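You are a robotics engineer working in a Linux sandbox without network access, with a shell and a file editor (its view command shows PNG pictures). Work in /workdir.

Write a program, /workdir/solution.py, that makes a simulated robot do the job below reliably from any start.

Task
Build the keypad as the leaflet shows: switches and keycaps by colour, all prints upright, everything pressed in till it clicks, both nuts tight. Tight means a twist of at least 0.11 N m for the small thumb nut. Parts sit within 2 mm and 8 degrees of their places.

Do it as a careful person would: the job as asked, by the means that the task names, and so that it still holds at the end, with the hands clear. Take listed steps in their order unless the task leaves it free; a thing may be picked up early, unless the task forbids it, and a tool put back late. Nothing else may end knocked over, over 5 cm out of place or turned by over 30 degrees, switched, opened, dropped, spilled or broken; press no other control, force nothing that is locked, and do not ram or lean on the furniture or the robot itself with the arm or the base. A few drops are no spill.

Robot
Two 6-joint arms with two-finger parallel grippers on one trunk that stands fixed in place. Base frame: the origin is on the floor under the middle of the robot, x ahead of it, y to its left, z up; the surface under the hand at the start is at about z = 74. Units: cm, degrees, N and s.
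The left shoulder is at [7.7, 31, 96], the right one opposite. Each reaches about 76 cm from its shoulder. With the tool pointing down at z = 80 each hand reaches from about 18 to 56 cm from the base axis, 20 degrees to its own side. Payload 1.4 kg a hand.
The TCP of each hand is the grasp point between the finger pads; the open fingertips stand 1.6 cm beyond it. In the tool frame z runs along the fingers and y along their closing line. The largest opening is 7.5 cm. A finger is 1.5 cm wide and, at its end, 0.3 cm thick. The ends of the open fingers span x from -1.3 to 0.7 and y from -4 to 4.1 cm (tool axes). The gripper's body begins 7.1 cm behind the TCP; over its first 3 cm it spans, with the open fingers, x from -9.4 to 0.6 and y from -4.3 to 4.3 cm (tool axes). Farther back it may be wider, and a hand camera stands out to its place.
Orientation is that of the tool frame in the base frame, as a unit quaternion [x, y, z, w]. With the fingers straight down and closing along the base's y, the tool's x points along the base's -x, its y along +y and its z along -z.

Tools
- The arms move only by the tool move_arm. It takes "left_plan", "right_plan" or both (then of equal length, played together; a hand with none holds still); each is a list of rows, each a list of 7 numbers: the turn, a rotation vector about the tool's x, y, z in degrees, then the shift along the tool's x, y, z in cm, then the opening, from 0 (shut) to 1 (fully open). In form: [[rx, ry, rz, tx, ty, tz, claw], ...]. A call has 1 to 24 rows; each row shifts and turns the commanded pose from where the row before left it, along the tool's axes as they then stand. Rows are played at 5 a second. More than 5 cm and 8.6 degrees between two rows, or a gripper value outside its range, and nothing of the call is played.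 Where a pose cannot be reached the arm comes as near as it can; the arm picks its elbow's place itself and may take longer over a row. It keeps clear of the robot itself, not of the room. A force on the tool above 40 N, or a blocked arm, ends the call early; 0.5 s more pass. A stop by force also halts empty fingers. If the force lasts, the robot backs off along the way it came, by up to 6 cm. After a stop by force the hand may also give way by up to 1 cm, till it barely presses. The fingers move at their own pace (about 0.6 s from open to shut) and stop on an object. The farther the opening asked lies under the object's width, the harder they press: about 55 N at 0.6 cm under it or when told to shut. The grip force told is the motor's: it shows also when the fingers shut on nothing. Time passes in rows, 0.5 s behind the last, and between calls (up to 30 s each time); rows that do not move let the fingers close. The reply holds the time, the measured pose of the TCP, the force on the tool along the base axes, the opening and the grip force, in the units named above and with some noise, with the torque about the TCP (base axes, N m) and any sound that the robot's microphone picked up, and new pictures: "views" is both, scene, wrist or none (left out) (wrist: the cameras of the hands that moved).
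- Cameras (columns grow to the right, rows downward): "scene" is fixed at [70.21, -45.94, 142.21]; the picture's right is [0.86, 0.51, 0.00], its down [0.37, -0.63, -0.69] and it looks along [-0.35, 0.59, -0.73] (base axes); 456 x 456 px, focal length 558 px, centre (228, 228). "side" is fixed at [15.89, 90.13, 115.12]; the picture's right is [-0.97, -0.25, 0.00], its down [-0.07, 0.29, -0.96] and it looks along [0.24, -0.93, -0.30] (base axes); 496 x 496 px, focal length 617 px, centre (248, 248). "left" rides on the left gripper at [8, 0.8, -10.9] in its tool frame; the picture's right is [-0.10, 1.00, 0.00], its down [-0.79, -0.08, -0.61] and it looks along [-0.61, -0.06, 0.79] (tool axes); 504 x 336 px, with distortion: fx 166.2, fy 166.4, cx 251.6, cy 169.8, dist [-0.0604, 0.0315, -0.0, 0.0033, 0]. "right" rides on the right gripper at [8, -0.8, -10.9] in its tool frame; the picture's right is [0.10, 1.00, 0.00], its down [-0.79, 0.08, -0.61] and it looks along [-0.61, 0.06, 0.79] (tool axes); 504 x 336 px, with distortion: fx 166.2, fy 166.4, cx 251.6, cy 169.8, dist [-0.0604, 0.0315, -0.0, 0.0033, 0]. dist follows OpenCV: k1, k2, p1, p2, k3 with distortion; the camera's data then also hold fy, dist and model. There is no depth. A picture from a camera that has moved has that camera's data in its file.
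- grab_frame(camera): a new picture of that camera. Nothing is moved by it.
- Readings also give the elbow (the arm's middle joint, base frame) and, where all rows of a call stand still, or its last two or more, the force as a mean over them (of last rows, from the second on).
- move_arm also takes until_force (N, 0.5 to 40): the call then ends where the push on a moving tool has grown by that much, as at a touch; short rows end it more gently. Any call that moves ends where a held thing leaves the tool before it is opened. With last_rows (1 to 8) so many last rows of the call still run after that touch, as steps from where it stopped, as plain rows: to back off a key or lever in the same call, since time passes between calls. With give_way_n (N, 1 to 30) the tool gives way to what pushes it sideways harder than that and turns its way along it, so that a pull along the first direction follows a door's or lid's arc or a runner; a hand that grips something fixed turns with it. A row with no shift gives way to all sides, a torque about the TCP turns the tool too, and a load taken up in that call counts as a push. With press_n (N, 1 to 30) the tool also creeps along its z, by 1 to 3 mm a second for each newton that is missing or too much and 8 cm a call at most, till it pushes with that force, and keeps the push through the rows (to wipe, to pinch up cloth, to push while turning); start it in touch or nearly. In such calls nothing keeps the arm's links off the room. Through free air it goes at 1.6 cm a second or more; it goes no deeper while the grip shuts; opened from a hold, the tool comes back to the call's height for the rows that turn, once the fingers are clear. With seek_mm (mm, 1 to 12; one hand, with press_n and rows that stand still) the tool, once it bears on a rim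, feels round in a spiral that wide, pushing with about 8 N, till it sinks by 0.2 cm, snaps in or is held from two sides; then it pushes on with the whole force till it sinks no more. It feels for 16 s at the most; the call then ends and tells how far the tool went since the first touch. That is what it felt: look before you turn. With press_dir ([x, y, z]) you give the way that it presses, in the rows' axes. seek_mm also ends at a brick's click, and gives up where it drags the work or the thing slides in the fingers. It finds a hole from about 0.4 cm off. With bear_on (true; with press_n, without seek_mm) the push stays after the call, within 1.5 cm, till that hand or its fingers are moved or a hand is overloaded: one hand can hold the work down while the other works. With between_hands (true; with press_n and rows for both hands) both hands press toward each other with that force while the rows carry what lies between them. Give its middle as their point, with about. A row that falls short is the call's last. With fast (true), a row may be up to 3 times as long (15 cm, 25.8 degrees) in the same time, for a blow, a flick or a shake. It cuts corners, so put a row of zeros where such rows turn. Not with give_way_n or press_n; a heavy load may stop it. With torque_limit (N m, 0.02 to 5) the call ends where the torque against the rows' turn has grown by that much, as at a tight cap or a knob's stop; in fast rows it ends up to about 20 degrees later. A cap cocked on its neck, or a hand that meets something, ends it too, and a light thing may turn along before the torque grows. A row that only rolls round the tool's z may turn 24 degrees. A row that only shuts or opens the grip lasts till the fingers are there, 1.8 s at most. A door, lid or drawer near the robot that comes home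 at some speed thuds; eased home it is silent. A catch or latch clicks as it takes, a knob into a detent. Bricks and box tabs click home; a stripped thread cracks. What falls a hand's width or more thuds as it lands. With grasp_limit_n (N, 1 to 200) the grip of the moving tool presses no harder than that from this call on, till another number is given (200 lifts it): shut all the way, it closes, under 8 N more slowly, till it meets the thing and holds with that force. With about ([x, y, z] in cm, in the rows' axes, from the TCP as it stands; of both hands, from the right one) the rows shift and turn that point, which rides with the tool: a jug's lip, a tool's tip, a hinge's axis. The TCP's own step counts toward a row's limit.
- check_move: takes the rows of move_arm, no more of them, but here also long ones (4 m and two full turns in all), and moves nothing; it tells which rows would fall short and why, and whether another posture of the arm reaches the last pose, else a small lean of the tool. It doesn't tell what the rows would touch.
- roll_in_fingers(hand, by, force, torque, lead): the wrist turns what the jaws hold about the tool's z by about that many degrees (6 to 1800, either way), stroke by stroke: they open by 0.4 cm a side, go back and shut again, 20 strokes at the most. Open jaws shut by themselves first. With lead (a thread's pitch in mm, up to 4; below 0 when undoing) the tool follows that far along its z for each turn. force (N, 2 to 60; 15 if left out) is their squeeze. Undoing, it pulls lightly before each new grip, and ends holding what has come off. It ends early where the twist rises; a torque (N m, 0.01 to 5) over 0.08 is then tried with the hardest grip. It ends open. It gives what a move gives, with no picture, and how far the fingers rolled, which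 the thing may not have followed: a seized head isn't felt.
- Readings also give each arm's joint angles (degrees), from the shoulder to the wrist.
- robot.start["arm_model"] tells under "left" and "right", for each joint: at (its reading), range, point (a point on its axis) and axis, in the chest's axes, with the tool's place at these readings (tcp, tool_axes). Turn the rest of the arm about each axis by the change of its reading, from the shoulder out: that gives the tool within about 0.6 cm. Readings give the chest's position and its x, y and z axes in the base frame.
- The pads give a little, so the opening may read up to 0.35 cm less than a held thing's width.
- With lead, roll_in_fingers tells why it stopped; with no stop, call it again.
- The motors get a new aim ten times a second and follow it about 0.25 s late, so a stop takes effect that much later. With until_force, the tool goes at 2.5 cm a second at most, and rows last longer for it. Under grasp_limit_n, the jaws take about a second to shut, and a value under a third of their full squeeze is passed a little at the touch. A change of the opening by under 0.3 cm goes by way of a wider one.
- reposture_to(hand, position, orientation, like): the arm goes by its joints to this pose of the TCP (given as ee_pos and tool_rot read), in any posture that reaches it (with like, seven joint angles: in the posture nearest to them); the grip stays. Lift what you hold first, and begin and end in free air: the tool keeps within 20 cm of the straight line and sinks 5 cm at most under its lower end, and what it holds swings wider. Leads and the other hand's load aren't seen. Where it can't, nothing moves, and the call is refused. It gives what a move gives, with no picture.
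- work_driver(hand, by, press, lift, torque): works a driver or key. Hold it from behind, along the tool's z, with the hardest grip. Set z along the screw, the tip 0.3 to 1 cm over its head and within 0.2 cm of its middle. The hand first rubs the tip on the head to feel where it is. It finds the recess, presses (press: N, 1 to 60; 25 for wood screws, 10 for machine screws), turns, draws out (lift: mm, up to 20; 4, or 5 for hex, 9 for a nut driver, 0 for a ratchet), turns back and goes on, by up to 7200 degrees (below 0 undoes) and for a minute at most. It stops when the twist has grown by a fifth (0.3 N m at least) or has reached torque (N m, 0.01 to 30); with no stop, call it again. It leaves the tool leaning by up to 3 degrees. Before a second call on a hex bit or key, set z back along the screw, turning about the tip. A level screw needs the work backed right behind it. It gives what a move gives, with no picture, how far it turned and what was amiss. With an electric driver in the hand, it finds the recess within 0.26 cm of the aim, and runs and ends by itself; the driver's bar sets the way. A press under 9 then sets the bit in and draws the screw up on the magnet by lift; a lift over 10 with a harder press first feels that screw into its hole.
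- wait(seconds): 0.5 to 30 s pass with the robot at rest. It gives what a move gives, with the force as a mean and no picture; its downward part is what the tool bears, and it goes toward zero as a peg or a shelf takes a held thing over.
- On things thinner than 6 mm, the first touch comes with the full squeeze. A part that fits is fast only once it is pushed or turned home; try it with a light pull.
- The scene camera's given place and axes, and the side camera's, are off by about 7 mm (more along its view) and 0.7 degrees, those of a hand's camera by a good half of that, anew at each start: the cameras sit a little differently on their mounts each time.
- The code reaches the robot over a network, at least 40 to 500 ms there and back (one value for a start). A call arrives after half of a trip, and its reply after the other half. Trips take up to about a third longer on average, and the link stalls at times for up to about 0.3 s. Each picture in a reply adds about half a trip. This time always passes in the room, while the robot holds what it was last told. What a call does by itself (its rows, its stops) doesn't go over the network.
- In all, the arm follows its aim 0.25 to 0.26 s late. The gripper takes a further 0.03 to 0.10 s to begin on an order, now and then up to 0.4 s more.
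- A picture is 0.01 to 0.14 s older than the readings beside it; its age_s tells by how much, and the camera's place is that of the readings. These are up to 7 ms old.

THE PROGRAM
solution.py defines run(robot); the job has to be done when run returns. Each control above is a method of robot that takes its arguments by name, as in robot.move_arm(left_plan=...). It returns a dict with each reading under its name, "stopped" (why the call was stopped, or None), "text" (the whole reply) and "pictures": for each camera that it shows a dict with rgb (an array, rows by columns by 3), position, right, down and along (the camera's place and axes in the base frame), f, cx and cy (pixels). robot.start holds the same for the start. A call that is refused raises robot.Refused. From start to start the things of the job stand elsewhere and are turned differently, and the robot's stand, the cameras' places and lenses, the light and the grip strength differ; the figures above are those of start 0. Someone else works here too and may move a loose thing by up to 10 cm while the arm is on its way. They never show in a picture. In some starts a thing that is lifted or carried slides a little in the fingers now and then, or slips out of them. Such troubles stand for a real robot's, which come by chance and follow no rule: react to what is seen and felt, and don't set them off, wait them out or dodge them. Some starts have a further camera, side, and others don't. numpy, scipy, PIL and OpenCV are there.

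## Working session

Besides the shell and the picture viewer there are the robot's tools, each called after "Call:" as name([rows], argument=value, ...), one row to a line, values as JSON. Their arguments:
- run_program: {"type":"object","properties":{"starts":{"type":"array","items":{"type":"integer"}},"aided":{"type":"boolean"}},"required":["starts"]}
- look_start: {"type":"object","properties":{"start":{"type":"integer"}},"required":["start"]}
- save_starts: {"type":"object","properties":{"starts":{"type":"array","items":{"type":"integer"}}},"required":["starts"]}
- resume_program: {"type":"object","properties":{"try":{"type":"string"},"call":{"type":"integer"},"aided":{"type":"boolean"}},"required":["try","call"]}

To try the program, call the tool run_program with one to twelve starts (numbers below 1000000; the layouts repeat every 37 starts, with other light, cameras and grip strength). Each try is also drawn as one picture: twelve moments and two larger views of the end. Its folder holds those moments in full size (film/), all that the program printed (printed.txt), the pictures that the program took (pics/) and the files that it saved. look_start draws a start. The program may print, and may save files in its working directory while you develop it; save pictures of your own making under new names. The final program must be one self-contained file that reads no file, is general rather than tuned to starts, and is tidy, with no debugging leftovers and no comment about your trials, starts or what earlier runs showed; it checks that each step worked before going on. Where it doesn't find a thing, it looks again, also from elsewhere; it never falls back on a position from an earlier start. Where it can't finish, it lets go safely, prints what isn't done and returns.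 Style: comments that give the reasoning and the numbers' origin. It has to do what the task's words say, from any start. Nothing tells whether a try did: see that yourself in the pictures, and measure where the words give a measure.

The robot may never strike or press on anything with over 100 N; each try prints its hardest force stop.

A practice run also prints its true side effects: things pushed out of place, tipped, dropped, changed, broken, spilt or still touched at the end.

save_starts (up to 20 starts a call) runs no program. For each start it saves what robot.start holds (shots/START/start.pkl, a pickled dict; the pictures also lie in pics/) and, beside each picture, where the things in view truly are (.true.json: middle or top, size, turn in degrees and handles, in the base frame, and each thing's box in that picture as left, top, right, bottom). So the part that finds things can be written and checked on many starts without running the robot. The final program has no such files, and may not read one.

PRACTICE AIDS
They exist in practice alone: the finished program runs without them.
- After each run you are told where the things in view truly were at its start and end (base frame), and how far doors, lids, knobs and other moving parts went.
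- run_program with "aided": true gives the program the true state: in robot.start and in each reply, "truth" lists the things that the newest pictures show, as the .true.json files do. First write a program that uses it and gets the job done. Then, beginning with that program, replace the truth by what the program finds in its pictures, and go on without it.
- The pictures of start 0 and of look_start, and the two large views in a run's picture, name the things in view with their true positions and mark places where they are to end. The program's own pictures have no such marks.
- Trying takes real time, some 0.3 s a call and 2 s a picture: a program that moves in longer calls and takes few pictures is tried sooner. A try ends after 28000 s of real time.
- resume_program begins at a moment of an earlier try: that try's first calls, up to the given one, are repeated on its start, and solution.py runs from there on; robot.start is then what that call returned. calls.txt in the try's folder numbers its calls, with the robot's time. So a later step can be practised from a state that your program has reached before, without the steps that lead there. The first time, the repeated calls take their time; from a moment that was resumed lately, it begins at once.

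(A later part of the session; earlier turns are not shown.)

```bash
cd /workdir; cat src/e_arm.py src/f_world.py
```

```text
# ---------------------------------------------------------------- the arms

DOWN = np.diag([-1.0, 1.0, -1.0])       # fingers straight down, closing along y
FULL_OPENING = 7.5
# Where the hand cameras ride on the tool by design (place in cm, turn in degrees).
MOUNTS = {'left': ((8.01, 0.775, -10.835), (-28.47, -31.36, 91.76)),
          'right': ((8.01, -0.777, -10.84), (-30.59, -27.71, 81.10))}
MOUNT_SPREAD = np.r_[np.full(3, 0.005), np.full(3, 0.3)]
# The robot keeps a ball round each gripper and one round its camera (middle in tool axes, radius)
# off the front top edge (x, z) of its own body. Fitted to the answers of check_move.
BALLS = [((-4.3, 0, -5.8), 9.7), ((8.3, 0, -12.1), 4.9)]
BODY = np.array([13.9, 83.0])


def body_room(read):
    return min(norm(np.maximum(read(middle)[::2] - BODY, 0)) - radius for middle, radius in BALLS)


class Chain:
    """The six joints of an arm, from the robot's own model."""

    JOINTS = [0, 1, 3, 4, 5, 6]         # the model's third joint is a dummy

    def __init__(self, model, chest):
        self.zero = np.array(model['at'])[self.JOINTS]
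        self.low, self.high = np.array(model['range'])[self.JOINTS].T
        self.points = chest(np.array(model['point'])[self.JOINTS])
        self.axes = unit(np.array(model['axis'])[self.JOINTS]) @ chest.R.T
        self.tool = chest * Pose(model['tcp'], Rotation.from_matrix(np.array(model['tool_axes']).T).as_matrix())

    def forward(self, joints):
        """The tool's pose, and how it is nudged by one degree of each joint."""
        R, p, axes, points = np.eye(3), np.zeros(3), [], []
        for axis, point, angle in zip(self.axes, self.points, np.radians(joints - self.zero)):
            axes.append(R @ axis)
            points.append(R @ point + p)
            R = R @ turn(axis * angle)
            p = points[-1] - R @ point
        tool = Pose(p, R) * self.tool
        return tool, np.radians(np.c_[axes, np.cross(axes, tool.p - points)].T)

    def inverse(self, pose, joints):
        """Joint angles for a pose, by damped least squares, and by how much they miss it (cm)."""
        weight = np.array([20, 20, 20, 1, 1, 1])
        for _ in range(30):
            tool, J = self.forward(joints)
            miss, J = pose.minus(tool) * weight, J * weight[:, None]
            if norm(miss) < 0.002:
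                break
            step = np.linalg.solve(J.T @ J + 3e-4 * np.eye(6), J.T @ miss)
            joints = np.clip(joints + step * min(1, 25 / abs(step).max()), self.low, self.high)
        return joints, norm(miss)


class Arm:
    """One arm. Its methods speak of the tool's true pose; `errors` links that to the readings.

    errors: per joint an offset, a part that grows with the angle and a part that grows with
    the weight's lever (degrees); then a shift of the shoulder and a nudge of the camera."""

    SPREAD = np.r_[np.full(6, 3.0), np.full(12, 1.0), np.full(3, 0.3)]
    STIFFNESS = np.array([80, 80, 80, 10, 10, 10.0])       # N m per radian, from the force readings
    MIDDLE = np.array([0, 35, 85, 55, 90, 0.0])      # a usual working posture

    def __init__(self, robot, name):
        start = robot.start
        self.robot, self.name, self.side = robot, name, 1 if name == 'left' else -1
        self.chain = Chain(start['arm_model'][name], Pose(start['chest position'], np.array(start['chest axes']).T))
        self.shoulder = self.chain.points[0]
        self.design = Pose(MOUNTS[name][0], turn(np.radians(MOUNTS[name][1])))
        self.errors, self.sounds = np.zeros(27), []
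        self.note(start)
        self.aim, self.claw, self.astray = self.read, min(1.0, self.opening / FULL_OPENING), True
        self.slip = np.zeros(6)         # what the errors left unexplained in the newest picture

    def note(self, reply):
        self.reply = reply
        self.read = Pose(reply[self.name + '_ee_pos'], Rotation.from_quat(reply[self.name + '_tool_rot']).as_matrix())
        self.joints = np.array(reply[self.name + '_joint angles'])[Chain.JOINTS]
        self.joints = self.chain.inverse(self.read, self.joints)[0]     # the pose is read more finely
        self.opening = reply[self.name + '_grip_width']
        self.force = np.array(reply[self.name + '_wrist_force'])  #D
        self.sounds += re.findall('snap|pop', ' '.join(re.findall('heard:.*', reply['text'])))

    @property
    def mount(self):
        return self.design.nudged(self.errors[21:])

    @property
    def tool(self):
        return self.corrected(self.read, self.joints)[0].nudged(self.slip)

    def corrected(self, read, joints):
        """The true pose for a reading, and how it is nudged by each of the errors but the camera's."""
        told, J = self.chain.forward(joints)
        parts = np.c_[np.eye(6), np.diag((joints - self.MIDDLE) / 60), np.diag(np.degrees(J[5]) / 30)]
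        true, J = self.chain.forward(joints + parts @ self.errors[:18])
        return (true * told.inv() * read).moved(self.errors[18:21]), np.c_[J @ parts, np.eye(6)[:, 3:]]

    def bearing(self, point):
        return float(np.degrees(np.arctan2(*(point - self.shoulder)[1::-1])))

    def solve(self, pose):
        """The reading and the joint angles at which the tool truly has this pose (None: out of reach)."""
        bearing = self.bearing(pose.p)
        roll = wrap(np.degrees(np.arctan2(-pose.R[0, 1], pose.R[1, 1])) - bearing)
        joints = self.MIDDLE + self.side * np.array([-bearing, 0, 0, 0, 0, np.clip(roll, -110, 110)])
        read = pose = pose.nudged(-self.slip)
        for _ in range(3):
            joints, miss = self.chain.inverse(read, joints)
            if miss > 3:
                break
            read = read * self.corrected(read, joints)[0].inv() * pose
        return (read, joints) if miss < 0.02 else (None, None)

    def leant(self, pose):
        """The pose with the fingers leaning away from the shoulder as far as it takes to reach it."""
        outward = about_z(self.bearing(pose.p))
        for lean in range(0, 65, 8):
            leaning = Pose(pose.p, outward @ about_y(-lean) @ outward.T @ pose.R)
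            if self.solve(leaning)[0]:
                return leaning
        return pose

    def rows_through(self, poses, scale=1.0):
        """Rows from the commanded pose through some others, and where they end. The robot rounds
        rows to hundredths, so each row also makes up for the rounding of the one before."""
        aim, rows = self.aim, []
        for pose in poses:
            start, step = aim, pose.minus(aim)
            n = int(max(1, np.ceil(max(norm(step[3:]) / 4.9, np.degrees(norm(step[:3])) / 8.4) / scale)))
            for k in range(1, n + 1):
                d = aim.inv() * start.nudged(step * k / n)
                row = np.round([*np.degrees(turn_vector(d.R)), *d.p, self.claw], 2)
                aim = aim * Pose(row[3:6], turn(np.radians(row[:3])))
                rows.append(row.tolist())
        return rows, aim

    def follow(self, poses, rest=0, **options):
        """Command a row of poses (as they are to be read), then stand still for some rows.
        Tells whether all was played; if not, the robot has set the commanded pose anew."""
        rows, self.aim = self.rows_through(poses, 3 if options.get('fast') else 1)
        rows += [[0] * 6 + [self.claw]] * rest
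        for k in range(0, len(rows), 24):
            self.note(self.robot.move_arm(**{self.name + '_plan': rows[k:k + 24]}, views='none', **options))
            if self.reply['stopped'] or 'out of reach' in self.reply['text']:
                self.aim, self.astray = self.read, True
                return False
        return True

    def play(self, path, rest=0, **options):
        """Command a row of joint angles."""
        return self.follow([self.chain.forward(joints)[0] for joints in path], rest, **options)

    @property
    def command(self):
        return self.chain.inverse(self.aim, self.joints)[0]

    def glide(self, joints, rows, rest=0, **options):
        return self.play(np.linspace(self.command, joints, rows + 1)[1:], rest, **options)

    def lead(self, joints, force):
        """How far the command has to lead each joint for the tool to push straight down with a force."""
        return np.degrees(-force * np.degrees(self.chain.forward(joints)[1][5]) / 100 / self.STIFFNESS)

    def reach(self, pose):
        """The joint angles for a true pose."""
        joints = self.solve(pose)[1]
        if joints is None:
            raise Trouble(f'the {self.name} hand cannot reach {pose.p.round(1)}')
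        return joints

    def allows(self, *poses):
        """Would the robot let the arm go through these poses? It keeps clear of its own body."""
        stations = [self.command, *map(self.reach, poses)]
        path = [joints for a, b in zip(stations, stations[1:]) for joints in np.linspace(a, b, 5)[1:]]
        rows = self.rows_through([self.chain.forward(joints)[0] for joints in path], 20)[0]
        return 'fall short' not in self.robot.check_move(**{self.name + '_plan': rows})['text']

    def rebase(self):
        """Rows are steps from the commanded pose, which no reading tells. A move by the joints sets it."""
        if self.astray:
            self.note(self.robot.reposture_to(hand=self.name, position=self.aim.p.tolist(),
                                              orientation=Rotation.from_matrix(self.aim.R).as_quat().tolist(),
                                              like=self.reply[self.name + '_joint angles']))
            self.astray = False

    def move(self, pose, pace=4.5):
        """Go straight to a near pose, `pace` cm a row at most."""
        return self.follow(between(self.aim, self.chain.forward(self.reach(pose))[0], pace))

    def shift(self, step, pace=4.5):
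        """Nudge the commanded pose by a shift, or by a turn and a shift (room axes)."""
        return self.follow(between(self.aim, self.aim.nudged(np.r_[np.zeros(6 - len(step)), step]), pace))

    def press(self, height, force):
        """Go straight down to a height, and push with a force if something holds the tool there."""
        joints = self.reach(Pose([*self.tool.p[:2], height], self.tool.R))
        self.glide(joints + self.lead(joints, force), 3, 1)

    def correction(self, miss):
        """The joints' turns that take out a sideways miss. The elbow and the shoulder, which have the most
        friction, are left alone; the shoulder makes up the height as it comes down."""
        weight, turns = np.array([4, 4, 8, 1, 1, 1]), np.zeros(6)
        J = self.chain.forward(self.joints)[1][:, [0, 1, 3, 4, 5]] * weight[:, None]
        turns[[0, 3, 4, 5]] = np.linalg.lstsq(J, miss * weight, rcond=None)[0][[0, 2, 3, 4]]
        return turns

    @property
    def clicked(self):
        """A catch snaps as it takes, and pops as it lets go again."""
        return self.sounds[-1:] == ['snap']

    def ease(self):
        """Take most of the push off, lest the hand spring aside. A little stays: a catch holds little pull."""
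        self.glide(self.joints + self.lead(self.joints, 1.5), 3)

    def grip(self, opening, **options):
        self.claw = min(1.0, opening / FULL_OPENING)
        self.follow([], 2, **options)

    def shoot(self):
        self.note(self.robot.move_arm(**{self.name + '_plan': [[0] * 6 + [self.claw]]}, views='wrist'))
        return Shot(self.reply['pictures'][self.name], self)

    def find_mount(self, shots):
        """Fit the open fingers' outline: that tells how the camera truly sits on the tool.
        In the mean of several pictures the fingers stay sharp and the background evens out."""
        shot = copy.copy(shots[0])
        shot.rgb = np.mean([s.rgb for s in shots], 0)
        ends = np.array([(a, b) for side in (-1, 1) for outline in [finger(FINGER, shot.opening, side)[::-side]]
                         for a, b in zip(outline, outline[1:])])
        edges = np.array([s[:6] for a, b in ends for s in edge_samples(a, b, UP, UP, False)])[::2]
        nudge, prior = np.zeros(6), np.diag(MOUNT_SPREAD ** -2)
        for reach in (10, 7, 5, 4, 3, 2, 2, 1.5, 1.5):
            def seen(step, points=edges[:, :3]):
                return shot.pixels(self.design.nudged(nudge + step).inv()(points))
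            pixels = seen(0)
            normals = unit((seen(0, edges[:, :3] + 0.01 * edges[:, 3:]) - pixels)[:, ::-1] * [1, -1])
            offset, strength = shot.edges_near(pixels, normals, reach, rising=True)
            J = np.stack([np.sum((seen(1e-4 * e) - pixels) * normals, 1) * 1e4 for e in np.eye(6)], 1)
            weight = (strength > 20) / (1 + (offset / (0.3 * reach)) ** 2) / Fit.EDGE_SD ** 2
            info = (J.T * weight) @ J + prior
            nudge = nudge + np.linalg.solve(info, (J.T * weight) @ offset - prior @ nudge)
        self.errors[21:], self.mount_covariance = nudge, np.linalg.inv(info)
        return float(np.mean((strength > 20) & (abs(offset) < 0.6)))


# ---------------------------------------------------------------- what is where

UPRIGHT = np.array([0.002, 0.002, 1.0, 3.0, 3.0, 0.01])     # spread of a thing that stands on the table
ROUND = UPRIGHT * [1, 1, 0.001, 1, 1, 1]                    # of one whose turn does not show
ANYHOW = np.array([0.3, 0.3, 1.0, 3.0, 3.0, 1.5])           # and of one that may lie on something
SLIP = np.r_[np.full(3, 0.003), np.full(3, 0.07)]           # what the arm's model leaves unexplained


class Thing:
    """A part, the keypad, or a mere spot of colour. `first` is its pose before the newest sightings."""

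    def __init__(self, kind, pose, colour=None, spread=None):
        self.kind, self.colour, self.shape = kind, colour, SHAPES.get(kind)
        self.name = f'{colour} {kind}' if kind in ('switch', 'cap') else kind
        self.spread = np.array(spread) if spread else {'board': ANYHOW, 'plate': ANYHOW, 'nut': ROUND, 'knob': ROUND}.get(kind, UPRIGHT)
        self.pose = self.first = pose
        self.votes = np.zeros(len(self.turns()))    # what the pictures say for each of its turns
        self.sure, self.failures = False, []        # seen from near; the grasps that went wrong

    def turns(self):
        """The poses that differ from its own by the print alone."""
        step = {'cap': 90, 'display': 180, 'controller': 180}.get(self.kind, 360)
        return [self.pose * Pose(R=about_z(yaw)) for yaw in range(0, 360, step)]

    @property
    def upright(self):
        return self.turns()[np.argmax(self.votes)]


def lever(offset):
    """Carries a nudge about one point over to a point that far from it."""
    x, y, z = offset
    A = np.eye(6)
    A[3:, :3] = [[0, z, -y], [-z, 0, x], [y, -x, 0]]
    return A


def both(R):
    return np.kron(np.eye(2), R)


class Sighting:
    """A thing's pose as one picture tells it, kept in the camera's axes. info and pull are the
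    curvature and the slope of the picture's evidence at that pose."""

    def __init__(self, shot, thing, pose, info, pull=np.zeros(6)):
        self.shot, self.thing, self.pose = shot, thing, shot.pose.inv() * pose
        B = both(shot.pose.R)
        info, pull = B.T @ info @ B, B.T @ pull
        # A thing that is a little bigger than thought looks like one that is a little nearer.
        ray = np.r_[0, 0, 0, self.pose.p]
        share = info @ ray / (ray @ info @ ray + (0.002 if thing.kind in LONG_PARTS else 0.03) ** -2)
        self.info, self.pull = info - np.outer(share, info @ ray), pull - share * (ray @ pull)


class Map:
    """The arms' errors and the things' poses, estimated together (an iterated Kalman filter).
    The things are the marks by which the arms are calibrated, better with every picture."""

    def __init__(self, arms):
        self.arms, self.things = arms, []
        self.covariance = block_diag(*[block for arm in arms
                                       for block in (np.diag(Arm.SPREAD ** 2), arm.mount_covariance)])
        self.first = {arm: arm.errors.copy() for arm in arms}

    def places(self, shots=()):
        ends = np.cumsum([27] * len(self.arms) + [6] * (len(self.things) + len(shots)))
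        return {key: np.arange(a, b) for key, a, b in zip([*self.arms, *self.things, *shots], [0, *ends], ends)}

    def add(self, thing):
        thing.first = thing.pose
        self.things.append(thing)
        self.covariance = block_diag(self.covariance, np.diag(thing.spread ** 2))

    def drop(self, thing):
        if thing in self.things:
            index = self.places()[thing]
            self.covariance = np.delete(np.delete(self.covariance, index, 0), index, 1)
            self.things.remove(thing)

    def loosen(self, key, spread):
        """Allow that a thing has moved by about so much since it was last seen."""
        index = self.places()[key]
        self.covariance[index, index] += np.square(spread)

    def adjust(self, sightings, rounds=3, keep=False):
        """Move all estimates to agree with the sightings. keep: count these as known from now on."""
        shots = list(dict.fromkeys(s.shot for s in sightings))
        at, known = self.places(shots), len(self.covariance)
        prior = block_diag(np.linalg.inv(self.covariance), *[np.diag(SLIP ** -2)] * len(shots))
        for k in range(rounds):
            H, rates = prior.copy(), {shot: shot.locate() for shot in shots}
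            g = prior @ np.concatenate([self.first[arm] - arm.errors for arm in self.arms]
                                       + [t.first.minus(t.pose) for t in self.things] + [-s.slip for s in shots])
            for s in sightings:
                J = both(s.shot.pose.R.T) @ np.c_[np.eye(6), -lever(s.thing.pose.p - s.shot.pose.p) @ rates[s.shot]]
                miss = s.pose.minus(s.shot.pose.inv() * s.thing.pose)
                misfit = max(0.0, miss @ s.info @ miss + 2 * miss @ s.pull)
                weight = 1 / (1 + misfit / (20 * 4 ** (rounds - 1 - k)))      # false sightings fade out
                index = np.r_[at[s.thing], at[s.shot.arm], at[s.shot]]
                H[np.ix_(index, index)] += weight * J.T @ s.info @ J
                g[index] += weight * J.T @ (s.info @ miss + s.pull)
            step = np.linalg.solve(H, g)
            for arm in self.arms:
                arm.errors += step[at[arm]]
            for thing in self.things:
                thing.pose = thing.pose.nudged(step[at[thing]])
            for shot in shots:
                shot.slip = shot.slip + step[at[shot]]
        for shot in shots:
            shot.locate()
        if keep:
            self.covariance = np.linalg.inv(H)[:known, :known]
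            self.first = {arm: arm.errors.copy() for arm in self.arms}
            for thing in self.things:
                thing.first = thing.pose


# ---------------------------------------------------------------- a first calibration, by spots of colour

def table_colour(shots):
    """The table's colour to one camera: the commonest colour in the middle of the work space."""
    grid = np.array([(x, y, TABLE) for x in np.arange(30, 56, 0.7) for y in np.arange(-18, 22, 0.7)])
    colours = np.log(5 + np.vstack([sample(cv2.blur(shot.rgb, (3, 3)), pixels[None])[0][shot.clear(pixels, 3)]
                                    for shot in shots for pixels in [shot.project(grid)]]).clip(0))
    centre = np.median(colours, 0)
    for radius in (0.15, 0.1, 0.07):
        off = colours - centre
        centre = np.median(colours[np.linalg.norm(off - 0.7 * off.mean(1, keepdims=True), axis=1) < radius], 0)
    return np.exp(centre) - 5


def tints(colours):
    """Two numbers for hue and saturation and one for brightness, of colours that were divided
    by the table's. The 0.15 keeps the grain of dark things from counting as colour."""
    r, g, b = np.moveaxis(np.maximum(colours, 0), -1, 0)
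    level = (r + g + b) / 3 + 0.15
    return np.stack([(r - g) / 2 ** 0.5 / level, (r + g - 2 * b) / 6 ** 0.5 / level, np.log(level / 1.15)], -1)


def spots(shot):
    """(pixel, hue) of the small coloured patches that stand alone on the table."""
    tint = tints(cv2.GaussianBlur(shot.colours, (0, 0), 0.8))
    strength = np.hypot(tint[..., 0], tint[..., 1])
    found = []
    for outline in cv2.findContours((strength > 0.2).astype(np.uint8), cv2.RETR_EXTERNAL, cv2.CHAIN_APPROX_NONE)[0]:
        outline = outline[:, 0].astype(float)
        if not 12 < len(outline) < 150 or not shot.clear(outline, 2.5).all():
            continue
        middle = cv2.convexHull(outline.astype(np.float32))
        moments = cv2.moments(middle)
        middle = np.array([moments['m10'], moments['m01']]) / max(moments['m00'], 1e-6)
        sides = cv2.minAreaRect(shot.on_level(outline, SPOT_HEIGHT)[:, :2].astype(np.float32))[1]
        around = sample(tint, (middle + 1.9 * (outline - middle))[None])[0]
        on_table = (np.hypot(around[:, 0], around[:, 1]) < 0.08) & (abs(around[:, 2] + 0.1) < 0.35)
        if 1.2 < min(sides) and max(sides) < 3.6 and on_table.mean() > 0.6 and shot.rays(middle)[0, 2] < -0.55:
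            hue = sample(tint, (middle + 0.6 * (outline - middle))[None])[0, :, :2].mean(0)
            found.append((middle, unit(hue)))
    return found


SPOT_HEIGHT = TABLE + 0.55


def calibrate(arms, shots):
    """Bring the arms' errors down to a few millimetres, by matching spots from picture to picture."""
    world, sightings = Map(arms), []
    seen = {shot: spots(shot) for shot in shots}

    def match(shot, slack):
        shot.locate()
        if not seen[shot]:
            return []
        pixels, hues = map(np.array, zip(*seen[shot]))
        places, marks = shot.on_level(pixels, SPOT_HEIGHT), list(world.things)
        offsets = np.array([m.pose.p for m in marks]).reshape(1, -1, 3) - places[:, None]
        offsets[hues @ np.array([m.colour for m in marks]).reshape(-1, 2).T < 0.95] = 99
        # An arm that is 6 degrees off shifts all spots alike, by up to 3 cm: the pairs vote on that shift.
        shifts = np.vstack([np.zeros(3), offsets[np.linalg.norm(offsets, axis=2) < slack]])
        apart = np.linalg.norm(offsets - shifts[:, None, None], axis=3)
        votes = np.exp(-apart.min(2, initial=9) ** 2).sum(1) - 0.15 * np.linalg.norm(shifts, axis=1)
        found = []
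        for place, hue, distances in zip(places, hues, apart[np.argmax(votes)]):
            if distances.min(initial=9) < 0.6 + 0.2 * slack:
                mark = marks[np.argmin(distances)]
            else:
                mark = Thing('spot', Pose(place + shifts[np.argmax(votes)]), hue, [1, 1, 1, 5, 5, 0.15])
                world.add(mark)
            ray = place - shot.pose.p
            across = (np.eye(3) - np.outer(unit(ray), unit(ray))) / (0.004 * norm(ray)) ** 2
            found.append(Sighting(shot, mark, Pose(place), block_diag(np.zeros((3, 3)), across)))
        return found

    for shot in shots:
        sightings += match(shot, 6.0)
        world.adjust(sightings)
    for mark in list(world.things):
        world.drop(mark)
    sightings = [s for shot in shots for s in match(shot, 1.0)]
    world.adjust(sightings)
    for mark in list(world.things):
        world.drop(mark)
    return world
```

```bash
cd /workdir; cat src/fa_find.py src/fb_terrain.py src/g_plan.py
```

```text
# ---------------------------------------------------------------- finding the parts

CELL = 0.15                                     # cm per pixel of a top view
CORNER, CELLS = np.array([12.0, -45.0]), (440, 600)     # it covers all that either hand can reach


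def fuse(shots, points, sharpness=6):
    """The colours at an array of points, as a mean that favours near and steep views, and its weight."""
    total, weights = np.zeros(points.shape, np.float32), np.full(points.shape[:2], 1e-12, np.float32)
    for shot in shots:
        seen = shot.pose.inv()(points).astype(np.float32)
        pixels = shot.pixels(seen)
        height = shot.pose.p[2] - points[..., 2]
        nearness = np.sum(seen * seen, -1) ** -0.5
        weight = shot.clear(pixels, 2.5) * (seen[..., 2] > 3) * (height * nearness) ** sharpness * (20 * nearness) ** 2
        total += sample(shot.colours, pixels) * weight[..., None]
        weights += weight
    return total / weights[..., None], weights


def top_view(shots, z):
    cells = np.moveaxis(np.indices(CELLS), 0, -1)
    colours, weights = fuse(shots, np.dstack([CORNER + CELL * cells, np.full(CELLS, z)]))
    colours[weights < 0.003] = 1
    return colours


def best_views(shots, pose, shape, n):
    """The n pictures that show most of a thing, most finely."""
    corners = pose(shape.corners())

    def worth(shot):
        seen = shot.pose.inv()(corners)
        clear = shot.clear(shot.pixels(seen), 2) & (seen[:, 2] > 3)
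        return clear.mean() ** 3 * (shot.pose.p[2] - pose.p[2]) / norm(shot.pose.p - pose.p) ** 2.5
    worths = [worth(shot) for shot in shots]
    return [shots[k] for k in np.argsort(worths)[::-1][:n] if worths[k] > 0.15 * max(worths)]


def peaks(scores, least, apart, n):
    """(score, cell) of the n highest local maxima."""
    top = (scores > least) & (scores == ndimage.maximum_filter(scores, int(apart / CELL)))
    return sorted(zip(scores[top], map(tuple, np.argwhere(top))), reverse=True)[:n]


def oblongs(view):
    """Poses of the clearest outlines of the keypad's size in a top view, each either way round.
    Edges count by the square of their complex direction, so clutter sums to nothing."""
    smooth = cv2.GaussianBlur(np.log(view.clip(0.02) + 0.15), (0, 0), 1.0)
    slopes = np.gradient(smooth, axis=0) + 1j * np.gradient(smooth, axis=1)
    edges = np.sum(slopes ** 2, 2) / (np.sum(abs(slopes) ** 2, 2) + 0.03 ** 2)
    edges = fft.fft2(ndimage.gaussian_filter(edges, 1.3).astype(np.complex64))
    outline = mark(rectangle(0, 0, 0, LENGTH + 0.4, WIDTH)).samples
    yaws, scores = np.arange(0, 180, 3), []
    for yaw in yaws:
        template = np.zeros(CELLS, np.complex64)
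        cells = np.round(outline[:, :3] @ about_z(yaw).T / CELL).astype(int)
        template[cells[:, 0], cells[:, 1]] = -(outline[:, 3:6] @ about_z(yaw).T @ [1, 1j, 0]) ** 2 / len(cells)
        scores.append(fft.ifft2(edges * np.conj(fft.fft2(template))).real)
    best = np.argmax(scores, 0)
    return [standing(*CORNER + CELL * np.array(cell), yaws[best[cell]] + flip)
            for _, cell in peaks(np.max(scores, 0), 0.15, 3.0, 10) for flip in (0, 180)]


def greenness(view, pose):
    """The part of a long part's face that is green in a top view."""
    points = pose([(x, y, 0) for x in np.arange(-7, 7.1, 0.5) for y in (-2, -1, 0, 1, 2)])
    tint = tints(sample(view, ((points[None, :, :2] - CORNER) / CELL)[..., ::-1]))[0]
    return np.mean(tint[:, 0] < -0.08)


def stud_glint(shots, pose):
    """How much brighter than the dark floor the base's two studs are in the pictures."""
    points = pose([[(x + dx, y, z) for z in (2.0, 2.4, 2.8, 3.1)] for x, y in STUDS for dx in (-0.1, 0.1, -0.8 * np.sign(x))])
    level = np.log(fuse(shots, points, 2)[0].sum(2) + 0.1).mean(1).reshape(2, 3)
    return float(np.mean(level[:, :2].max(1) - level[:, 2]))


def find_long(shots, thing, taken):
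    """The pose of the base, the board or the plate (None if it does not show).
    The top view is sharp at one height only, so the heights of a rest and of the table are tried."""
    loose = thing.spread is ANYHOW
    best = (0.5, None)
    for z in (TABLE + 1.5, TABLE + 0.5):
        view = top_view(shots, z)
        for guess in oblongs(view):
            if any(norm((guess.p - other.p)[:2]) < 3 for other in taken) \
                    or (greenness(view, guess) > 0.7) != (thing.colour == 'green'):
                continue
            guess = guess.raised((z - TABLE - 0.4) * loose)
            views = best_views(shots, guess, thing.shape, 4)
            fit = Fit(views, thing.shape, guess, [0.15, 0.15, 0.1, 1, 1, 0.7] if loose else [0.004, 0.004, 0.1, 1, 1, 0.05], 9)
            fit = Fit(views, thing.shape, fit.pose, [0.1, 0.1, 0.1, 1, 1, 0.5] if loose else [0.004, 0.004, 0.1, 1, 1, 0.05], 4.5)
            if fit.pose.tilt < 30 and -0.5 < fit.pose.p[2] - TABLE < (2.5 if loose else 0.5) and fit.count > 40:
                score = fit.share + (0.5 * np.clip(stud_glint(views, fit.pose), -0.3, 0.3) if thing.colour == 'black' else 0)
                best = max(best, (score, fit.pose), key=lambda found: found[0])
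        if best[0] > 0.65:
            break
    return best[1]


def likeness(tint, colour):
    """1 where a tint is that of a paint; toward 0 elsewhere. Gloss and shade change the
    saturation and the brightness much, the hue little."""
    wanted = tints(np.array(PAINT[colour]))
    strength, off = norm(wanted[:2]), tint - wanted
    along, across = (off[..., :2] @ about_z(np.degrees(np.arctan2(*wanted[1::-1])))[:2, :2]).T
    dark = wanted[2] < -0.7
    return np.exp(-(along.T / (0.04 + 0.06 * dark + 0.35 * strength)) ** 2 - (across.T / (0.035 + 0.06 * dark + 0.08 * strength)) ** 2
                  - (off[..., 2] / (0.22 if colour == 'white' else 0.4)) ** 2)


def ring_mean(image, inner, outer):
    reach = int(outer / CELL)
    distance = CELL * np.hypot(*np.mgrid[-reach:reach + 1, -reach:reach + 1])
    ring = ((distance >= inner) & (distance <= outer)).astype(np.float32)
    return cv2.filter2D(image.astype(np.float32), -1, ring / ring.sum())


def patches(tint, kind, colour):
    """Places in a top view with a patch of a part's colour and size, and mostly table round it."""
    table = np.exp(-(np.hypot(tint[..., 0], tint[..., 1]) / 0.06) ** 2 - ((tint[..., 2] + 0.1) / 0.45) ** 4)
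    own = likeness(tint, colour)
    size, inner, outer = (1.1, 2.2, 2.8) if kind in WINDOWS else (0.8, 1.3, 1.9)
    scores = (ring_mean(own, 0, size) - ring_mean(own, inner, outer)).clip(0) * ring_mean(table, inner, outer)
    return [(score, CORNER + CELL * np.array(cell)) for score, cell in peaks(scores, 0.06, 2.0, 6)]


FACE_STEP = 0.04        # cm per pixel of a straightened face


def face_match(shot, thing, pose):
    """How well a part's top in one picture correlates with its drawing, allowing a shift of 0.16 cm."""
    height, half, drawing = face(thing.kind, thing.colour)
    nx, ny = (np.array(half) / FACE_STEP).astype(int) + 4
    x, y = np.meshgrid(FACE_STEP * np.arange(-nx, nx + 1), FACE_STEP * np.arange(-ny, ny + 1))
    pixels = shot.project(pose(np.dstack([x, y, np.full(x.shape, height)])))
    if not shot.clear(pixels[4:-4, 4:-4], 0.5).all():
        return None
    canvas = np.full(x.shape, np.mean(PAINT[thing.colour]), np.float32)
    for outline, paint in drawing:
        corners = np.round((outline[:, :2] / FACE_STEP + [nx, ny]) * 16).astype(np.int32)
        cv2.fillPoly(canvas, [corners], float(np.mean(PAINT[paint])), shift=4)
    # The lens blurs by about a pixel: stretch that as the view is stretched.
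    spread = np.linalg.inv(np.stack([pixels[ny, nx + 1] - pixels[ny, nx], pixels[ny + 1, nx] - pixels[ny, nx]], 1))
    offsets = np.moveaxis(np.mgrid[-10:11, -10:11][::-1], 0, -1) @ np.linalg.inv(spread).T
    blur = np.exp(-0.5 * np.sum(offsets ** 2, -1) / 0.85 ** 2).astype(np.float32)
    canvas = cv2.filter2D(canvas, -1, blur / blur.sum(), borderType=cv2.BORDER_REPLICATE)
    seen = sample(shot.rgb, pixels).mean(2)
    return float(cv2.matchTemplate(seen, canvas[4:-4, 4:-4], cv2.TM_CCOEFF_NORMED).max())


def vote(shot, thing, turns):
    """Add a picture's evidence on which way a print points: the log likelihood of each correlation,
    weighted more than by the number of pixels, as blur misleads in far pictures."""
    matches = [face_match(shot, thing, pose) for pose in turns] if len(turns) > 1 else [None]
    if None not in matches:
        ray = shot.pose.p - turns[0].p
        pixels = shot.focal[0] ** 2 * (ray @ turns[0].R[:, 2]) / norm(ray) ** 3
        thing.votes -= (pixels / 100) ** 1.5 * np.log(1 - np.clip(matches, 0, 0.97) ** 2)


# Edge share times face match that a part of each kind reaches as a rule.
USUAL = {'nut': 0.85, 'display': 0.72, 'controller': 0.57, 'switch': 0.65, 'cap': 0.88, 'knob': 0.7}
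SYMMETRY = {'cap': 90, 'switch': 90, 'display': 180, 'controller': 180, 'nut': 0, 'knob': 0}     # of the outline


def identify(shots, place):
    """(score, thing): the small part that best explains the pictures at a place. 1 is a usual score."""
    views = best_views(shots, Pose(place), SHAPES['cap'], 3)
    ring = np.array([circle(*place + 1.1 * UP, r) for r in (0.45, 0.6)])
    tint = tints(np.median(fuse(views, ring)[0].reshape(-1, 3), 0))
    fitting = {colour: likeness(tint, colour) for _, colour in SMALL_PARTS}
    best = (0.0, None)
    for kind, colour in dict.fromkeys(SMALL_PARTS):
        if fitting[colour] < 0.15 * max(fitting.values()):
            continue
        thing, period = Thing(kind, Pose(), colour), SYMMETRY[kind]
        fit = max((Fit(views, thing.shape, Pose(place, about_z(yaw)), [1e-3, 1e-3, 0.3 if period else 1e-3, 0.4, 0.4, 0.03], 4.5)
                   for yaw in range(0, period or 1, 30)), key=lambda fit: fit.count)
        thing.pose = standing(*fit.pose.p[:2], fit.pose.yaw, place[2])
        match = max(np.mean([m for shot in views for m in [face_match(shot, thing, pose)] if m is not None] or [0])
                    for pose in thing.turns())
        score = fit.share * match / USUAL[kind] / (0.8 if colour == 'white' else 1) \
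            * (fitting[colour] / max(fitting.values())) ** 0.2
        best = max(best, (score, thing), key=lambda found: found[0])
    return best


def find_small(shots, wanted, known):
    """(score, thing) for all that looks like one of the wanted (kind, colour), best first."""
    tint = tints(top_view(shots, TABLE + 1.1))
    candidates = sorted((patch for kind, colour in dict.fromkeys(wanted) for patch in patches(tint, kind, colour)),
                        key=lambda patch: -patch[0])
    taken, found = [thing.pose.p[:2] for thing in known if thing.kind in SYMMETRY], []
    covered = joined(thing.shape.at(thing.pose) for thing in known if thing.kind not in SYMMETRY)
    for _, place in candidates:
        if all(norm(place - other) > 1.2 for other in taken) \
                and not covered.hides(np.array([[*place, TABLE]]), np.array([*place, TABLE + 20]))[0]:
            taken.append(place)
            found.append(identify(shots, np.r_[place, TABLE]))
    return sorted((f for f in found if f[1] and (f[1].kind, f[1].colour) in wanted), key=lambda f: -f[0])


# ---------------------------------------------------------------- room for the hands

class Terrain:
    """An upper bound on the height of all that stands on the table, known or not.
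    A point is free when some picture shows the bare table, or a known thing, behind it."""

    STEP = 0.4
    LEVELS = TABLE + np.array([0, 0.7, 1.4, 2.2, 3, 4, 5.5, 7, 9, 11])
    TALL = TABLE + 25

    def __init__(self):
        x, y = (np.arange(a, a + n * CELL, self.STEP) for a, n in zip(CORNER, CELLS))
        self.points = np.stack(np.meshgrid(x, y, self.LEVELS, indexing='ij'), -1).astype(np.float32)
        self.votes = np.zeros(self.points.shape[:3], np.float32)
        self.bound = self.likely = self.roof = np.full(self.votes.shape[:2], TABLE + 9)

    def carve(self, shot, things):
        """Let a picture vote. Shaded white passes for the table at times, so it takes a fifth of the
        votes to free a point. What lies behind a known thing gets no vote."""
        tint = tints(cv2.blur(shot.colours, (3, 3)))
        bare = (np.hypot(tint[..., 0], tint[..., 1]) < 0.05) & (abs(tint[..., 2] + 0.15) < 0.3)
        floor = np.where(bare, TABLE, self.TALL).astype(np.float32)     # per pixel: down to where its ray is free
        for corners in sorted((t.pose(c) for t in things for _, _, c in t.shape.bodies), key=lambda c: c[:, 2].max()):
            if shot.pose.inv()(corners)[:, 2].min() > 2:
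                outline = cv2.convexHull(np.round(shot.project(corners)).astype(np.int32))
                cv2.fillConvexPoly(floor, outline, corners[:, 2].max())
                cv2.polylines(floor, [outline], True, corners[:, 2].max(), 3)
        floor = cv2.dilate(floor, np.ones((3, 3)))
        seen = (self.points - shot.pose.p.astype(np.float32)) @ shot.pose.R.astype(np.float32)
        near = (seen[..., 2] > 2) & (np.linalg.norm(seen, axis=3) < 2.6 * (shot.pose.p[2] - self.points[..., 2]))
        u, v = np.clip(np.round(shot.pixels(seen[near])), 0, np.array(floor.shape[::-1]) - 1).astype(int).T
        vote = 4.0 * (floor[v, u] <= self.points[near][:, 2] + 0.01) - (floor[v, u] == self.TALL)
        self.votes[near] += vote * (shot.clearance[v, u] > 4)
        carved = np.where(self.votes > 0, self.LEVELS, self.TALL).min(2)
        # Short of the table's near edge there is only the robot, which keeps clear of itself.
        self.edge = self.points[np.argmax(np.mean(carved == TABLE, 1) > 0.2), 0, 0, 0]
        self.bound = np.where(self.points[..., 0, 0] < self.edge + 1.5, TABLE, carved)
        # Nothing is ever seen behind the leaflet, which leans back: a slope of 58 degrees stands for it.
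        inward = self.STEP * ndimage.distance_transform_edt(self.bound > TABLE + 1.5)
        self.likely = np.minimum(self.bound, TABLE + 2 + 1.6 * inward)
        self.roof = ndimage.maximum_filter(np.maximum(self.likely, np.minimum(self.bound, TABLE + 11)), 13)

    def cells(self, points):
        cells = np.clip(np.round((points[..., :2] - CORNER) / self.STEP), 0, np.array(self.bound.shape) - 1)
        return tuple(np.moveaxis(cells.astype(int), -1, 0))

    def depths(self, points):
        """How far each point lies under the bound, and under the likely height."""
        return self.bound[self.cells(points)] - points[:, 2], self.likely[self.cells(points)] - points[:, 2]

    def free(self, things):
        """How far each cell is from all that is not bare table."""
        taken = ((self.bound > TABLE) | (self.points[..., 0, 0] < self.edge + 2)).astype(np.uint8)
        for thing in things:
            rows, columns = self.cells(thing.pose(thing.shape.corners()))
            cv2.fillConvexPoly(taken, cv2.convexHull(np.c_[columns, rows].astype(np.int32)), 1)
        return self.STEP * ndimage.distance_transform_edt(taken == 0)

    def crowded(self, place):
        """Do tall things stand round a place? Then what looks like a part there may be a bit of them."""
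        return np.mean(self.bound[self.cells(circle(*place, 2.4))] > TABLE + 3.5) > 0.3

    def lift(self, points):
        """How far these points of a hand have to rise to pass over everything, with a margin of 2.5 cm
        to the sides and 1.2 cm below. Nothing but the leaflets is taller than 11 cm."""
        return max(0, np.max(self.roof[self.cells(points)] + 1.2 - points[:, 2]))


# ---------------------------------------------------------------- choosing a grasp

# Where the jaws take a part. x, y, tips: the place of the fingertips in its frame, high enough to clear
# the plate. length, width: what the jaws span along its x and y. step: degrees between the ways
# they may close on it. side: how far they are tipped about its x.
Handle = namedtuple('Handle', 'tips length width step x y side', defaults=(0, 0, 0))
# symmetry: the least turn that makes no difference. rim, seat: the height of its foot above the table
# when it just misses its place, and when it is in. play: by how much it may be off and still go in.
Spec = namedtuple('Spec', 'handle symmetry rim seat play')
SPECS = {'board': Spec(Handle(-0.17, 16.8, 5.6, 180), 360, 3.25, 1.77, 0.10),
         'plate': Spec(Handle(0.0, 16.8, 5.6, 180), 360, 3.25, 2.0, 0.10),
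         'nut': Spec(Handle(0.25, 1.6, 1.6, 30), 30, 3.32, 2.9, 0.06),
         'display': Spec(Handle(0.75, 3.9, 1.85, 90), 360, 2.42, 1.97, 0.07),
         'controller': Spec(Handle(0.75, 3.4, 1.75, 90), 360, 2.42, 1.97, 0.06),
         'switch': Spec(Handle(0.6, 1.55, 1.55, 90), 90, 2.42, 1.97, 0.09),
         'cap': Spec(Handle(0.2, 1.8, 1.8, 90), 360, 3.45, 3.17, 0.12),
         'knob': Spec(Handle(0.4, 1.95, 1.95, 30), 30, 3.7, 2.9, 0.12)}
LEANS = (0, 8, -8, 16, -16, 24, 32, 39)     # at more than that the back of the finger meets the table
HOVER = 2.5             # the hand looks from so far above a grasp
SPARE = 1.4             # and opens so much wider than the part


def handles(kind):
    """A small part is held by its middle, a long one also off it. Where that is out of reach, the board
    can be lifted by a shaft and the plate with the jaws tipped, which is good for carrying only."""
    middle = SPECS[kind].handle
    if kind == 'board':
        return [middle._replace(x=x) for x in (0, -4, 4)] + [Handle(0.85, 0.6, 0.6, 30, x, y) for x, y in SHAFTS]
    if kind == 'plate':
        return [middle._replace(x=x, side=side) for x in (0, -4, 4) for side in (0, -8, 8, -16, 16)]
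    return [middle]


def hand_points(opening):
    """Points on the fingers, the gripper's body (from the task) and the camera, in tool axes."""
    outline = np.vstack([np.linspace(a, b, 4, endpoint=False) for a, b in zip(FINGER, FINGER[1:])])
    outline = np.vstack([outline, outline[outline[:, 0] < 0] + [0, 0.25, 0], outline * [1, 0, 1]])
    body = [(x, y, -7.1) for x in np.linspace(-9.4, 0.6, 8) for y in np.linspace(-4.3, 4.3, 7)]
    camera = [(x, y, -9.0) for x in (4, 6, 8, 10) for y in (-2.5, 0, 2.5)]
    return np.vstack([finger(outline, opening, -1), finger(outline, opening, 1), body, camera])


def gap(points, shape):
    """The least distance from the points to a shape's bodies (a lower bound; below 0 inside)."""
    return min(((points @ normals.T - offsets).max(1).min() for normals, offsets, _ in shape.bodies), default=9.0)


class Grasp:
    """A way to hold a part by a handle: the jaws are turned by `heading` about the part's upright,
    and lean by `lean` about their closing line. `tool` is their pose in the part's frame."""

    def __init__(self, arm, handle, heading, lean):
        self.arm, self.handle, self.heading, self.lean = arm, handle, heading, lean
        self.key, self.rough = (arm, handle, lean, heading), bool(handle.y or handle.side)
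        self.width = handle.width if heading % 180 == 0 else handle.length
        self.opening = min(FULL_OPENING, self.width + SPARE)
        R = about_x(handle.side) @ about_z(heading) @ about_y(-lean) @ DOWN
        # The tip's middle is at tool x = 0.15; a lean brings one of its corners, 0.55 off, down.
        # With the jaws tipped, the higher finger still has to reach the part's foot.
        height = handle.tips + abs(np.sin(np.radians([lean, handle.side]))) @ [0.55, -self.width / 2]
        self.tool = Pose([handle.x, handle.y, height] - R @ [0.15, 0, TIP], R)

    def shortfall(self, pose):
        """By how much the table keeps the fingers off their place, with the part at a pose."""
        return max(0, TABLE - (pose * self.tool)(hand_points(self.width))[:, 2].min())

    def at(self, pose):
        return (pose * self.tool).raised(self.shortfall(pose))


class Planner:
    """Weighs the ways to carry one part to its place, by a cost in which 1 is a slight drawback."""

    def __init__(self, bench, thing):
        self.bench, self.terrain, self.thing = bench, bench.terrain, thing
        self.others = [other for other in bench.world.things if other is not thing]
        self.spec, self.long = SPECS[thing.kind], thing.kind in LONG_PARTS
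        self.verdicts, self.neighbours = {}, {}

    def around(self, pose):
        """The shape of the other things near a pose."""
        if pose not in self.neighbours:
            self.neighbours[pose] = joined(t.shape.hiding().at(t.pose) for t in self.others
                                           if norm(t.pose.p - pose.p) < 8 + 9 * self.long + 9 * (t.kind in LONG_PARTS))
        return self.neighbours[pose]

    def strain(self, grasp, pose, spare=SPARE):
        """How awkward a grasp is with the part at a pose and the jaws that much wider than it."""
        tool = grasp.at(pose)
        points = tool(hand_points(grasp.width + spare))
        bound, likely = self.terrain.depths(points[points[:, 2] > TABLE + 0.05])
        if likely.max() > 2:
            return np.inf
        read, joints = grasp.arm.solve(tool.raised(HOVER))
        if joints is None or abs(joints[5]) > 112 or joints[2] < 20:
            return np.inf
        body = body_room(read.raised(-HOVER))
        if body < -0.3:
            return np.inf
        # Each term: how far something falls below what is comfortable, in units of a slight drawback.
        lacks = [(60 - joints[2]) / 20, (abs(joints[5]) - 85) / 25, (1.0 - body) / 0.4, grasp.shortfall(pose) / 0.07,
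                 (0.15 - gap(points, self.around(pose))) / 0.1, (likely.max() - 1) / 0.4, (min(bound.max(), 5) - 1) / 2.5]
        return np.sum(np.maximum(lacks, 0) ** 2) + 25 * np.mean(bound > 0)

    def allowed(self, grasp, pose):
        key = grasp, pose
        if key not in self.verdicts:
            tool = grasp.at(pose)
            self.verdicts[key] = grasp.arm.solve(tool)[0] and self.bench.allows(grasp.arm, tool.raised(HOVER), tool)
        return self.verdicts[key]

    def options(self, pose, placing):
        """(cost, grasp) of all that reaches the part at a pose, the cheapest first. A lean costs, above all
        in placing, as it flattens the camera's view and lets the wrist give way."""
        found = []
        for arm, handle, lean in product(self.bench.arms, handles(self.thing.kind), LEANS):
            for heading in range(0, 360, handle.step):
                grasp = Grasp(arm, handle, heading, lean)
                if norm((pose(grasp.tool.p) - arm.shoulder)[:2]) < 56 + lean / 3 and not (placing and grasp.rough):
                    cost = self.strain(grasp, pose, 0.6 if placing else SPARE) + abs(handle.x) / 5 + abs(handle.side) / 8 \
                        + (1 if placing else 0.3) * ((lean / 20) ** 2 + abs(lean) / 40)
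                    found.append((cost + 2 * self.thing.failures.count(grasp.key), grasp))
        return sorted((option for option in found if option[0] < np.inf), key=lambda option: option[0])

    def spots(self, *arms):
        """(cost, pose) of places to set the part down, handy for these arms. There is seldom room
        for a long part on the table, but it can lie across the keypad, above all the small ones."""
        places = self.terrain.points[::4, ::4, 0].reshape(-1, 3).astype(float)
        cost = sum(((np.hypot(*(places - arm.shoulder)[:, :2].T) - 38) / 6) ** 2 for arm in arms) \
            + (np.maximum(0, 32 - places[:, 0]) / 4) ** 2 + (np.maximum(0, abs(places[:, 1]) - 22) / 4) ** 2
        size = np.array([self.spec.handle.length, self.spec.handle.width, 0]) / 2
        outline = size * [(x, y, 0) for x in np.linspace(-1, 1, 13) for y in (-1, 0, 1)]
        found, free = [], self.terrain.free(self.others)
        for yaw in range(0, 360, 30):
            room = free[self.terrain.cells(places[:, None] + outline @ about_z(yaw).T)].min(1)
            total = cost + np.where(room > 0.5, (np.maximum(0, 2.6 - room) / 0.6) ** 2, np.inf)
            found += [(0.2 * total[k], standing(*places[k, :2], yaw)) for k in np.argsort(total)[:2] if total[k] < np.inf]
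        if self.long and self.bench.pad in self.others:
            for yaw in (70, 90, 110, 250, 270, 290):
                pose = self.bench.pad.pose * standing(0, 0, yaw, self.spec.seat - 0.1)
                found.append(((min(0, gap(pose.raised(0.2)(outline), self.around(pose))) / 0.1) ** 2, pose))
        return found

    def spot(self, grasp):
        """Where best to set the part down from a grasp."""
        spots = [(cost + self.strain(grasp, pose), pose) for cost, pose in self.spots(grasp.arm)]
        return next((pose for cost, pose in sorted(spots, key=lambda spot: spot[0])
                     if cost < np.inf and self.allowed(grasp, pose)), None)

    def detours(self, picks, places):
        """Plans in which the part is set down once and taken anew."""
        def best(options, spot):
            return sorted(((cost + self.strain(grasp, spot), grasp) for cost, grasp in options), key=lambda o: o[0])[:2]
        n = 40 if self.long else 5
        return [(cost + s + t, a, b, spot) for cost, spot in self.spots(picks[0][1].arm, places[0][1].arm)
                for (s, a), (t, b) in product(best(picks[:n], spot), best(places[:n], spot))]

    def plan(self, target):
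        """(grasp, pose, final): how to pick the part up, where to put it, and whether that is the target.
        The pose may differ from the target by a turn that the part's symmetry allows."""
        source = self.thing.upright
        picks, places = self.options(source, False), self.options(target, True)
        plans = [(s + t, a, b, None) for s, a in picks for t, b in places
                 if a.key[:3] == b.key[:3] and (a.heading - b.heading) % self.spec.symmetry == 0]
        extra = 5 if self.long else 2.5         # what a detour costs
        if picks and places and min([plan[0] for plan in plans] + [np.inf]) > picks[0][0] + places[0][0] + extra - 1:
            plans += [(cost + extra, *rest) for cost, *rest in self.detours(picks, places)]
        for cost, a, b, spot in sorted(plans, key=lambda plan: plan[0])[:60]:
            if cost < np.inf and self.allowed(a, source) and self.allowed(b, target) \
                    and (not spot or self.allowed(a, spot) and self.allowed(b, spot)):
                say('  plan', self.thing.name, 'cost', float(cost), a.arm.name, a.heading, a.lean, tuple(a.handle)[4:], 'direct' if not spot else ('via', ps(spot), b.arm.name, b.heading, b.lean, b.handle.x))  #D
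                return a, spot or target * Pose(R=about_z(b.heading - a.heading)), not spot
        raise Trouble(f'no hand can bring the {self.thing.name} to its place')
```

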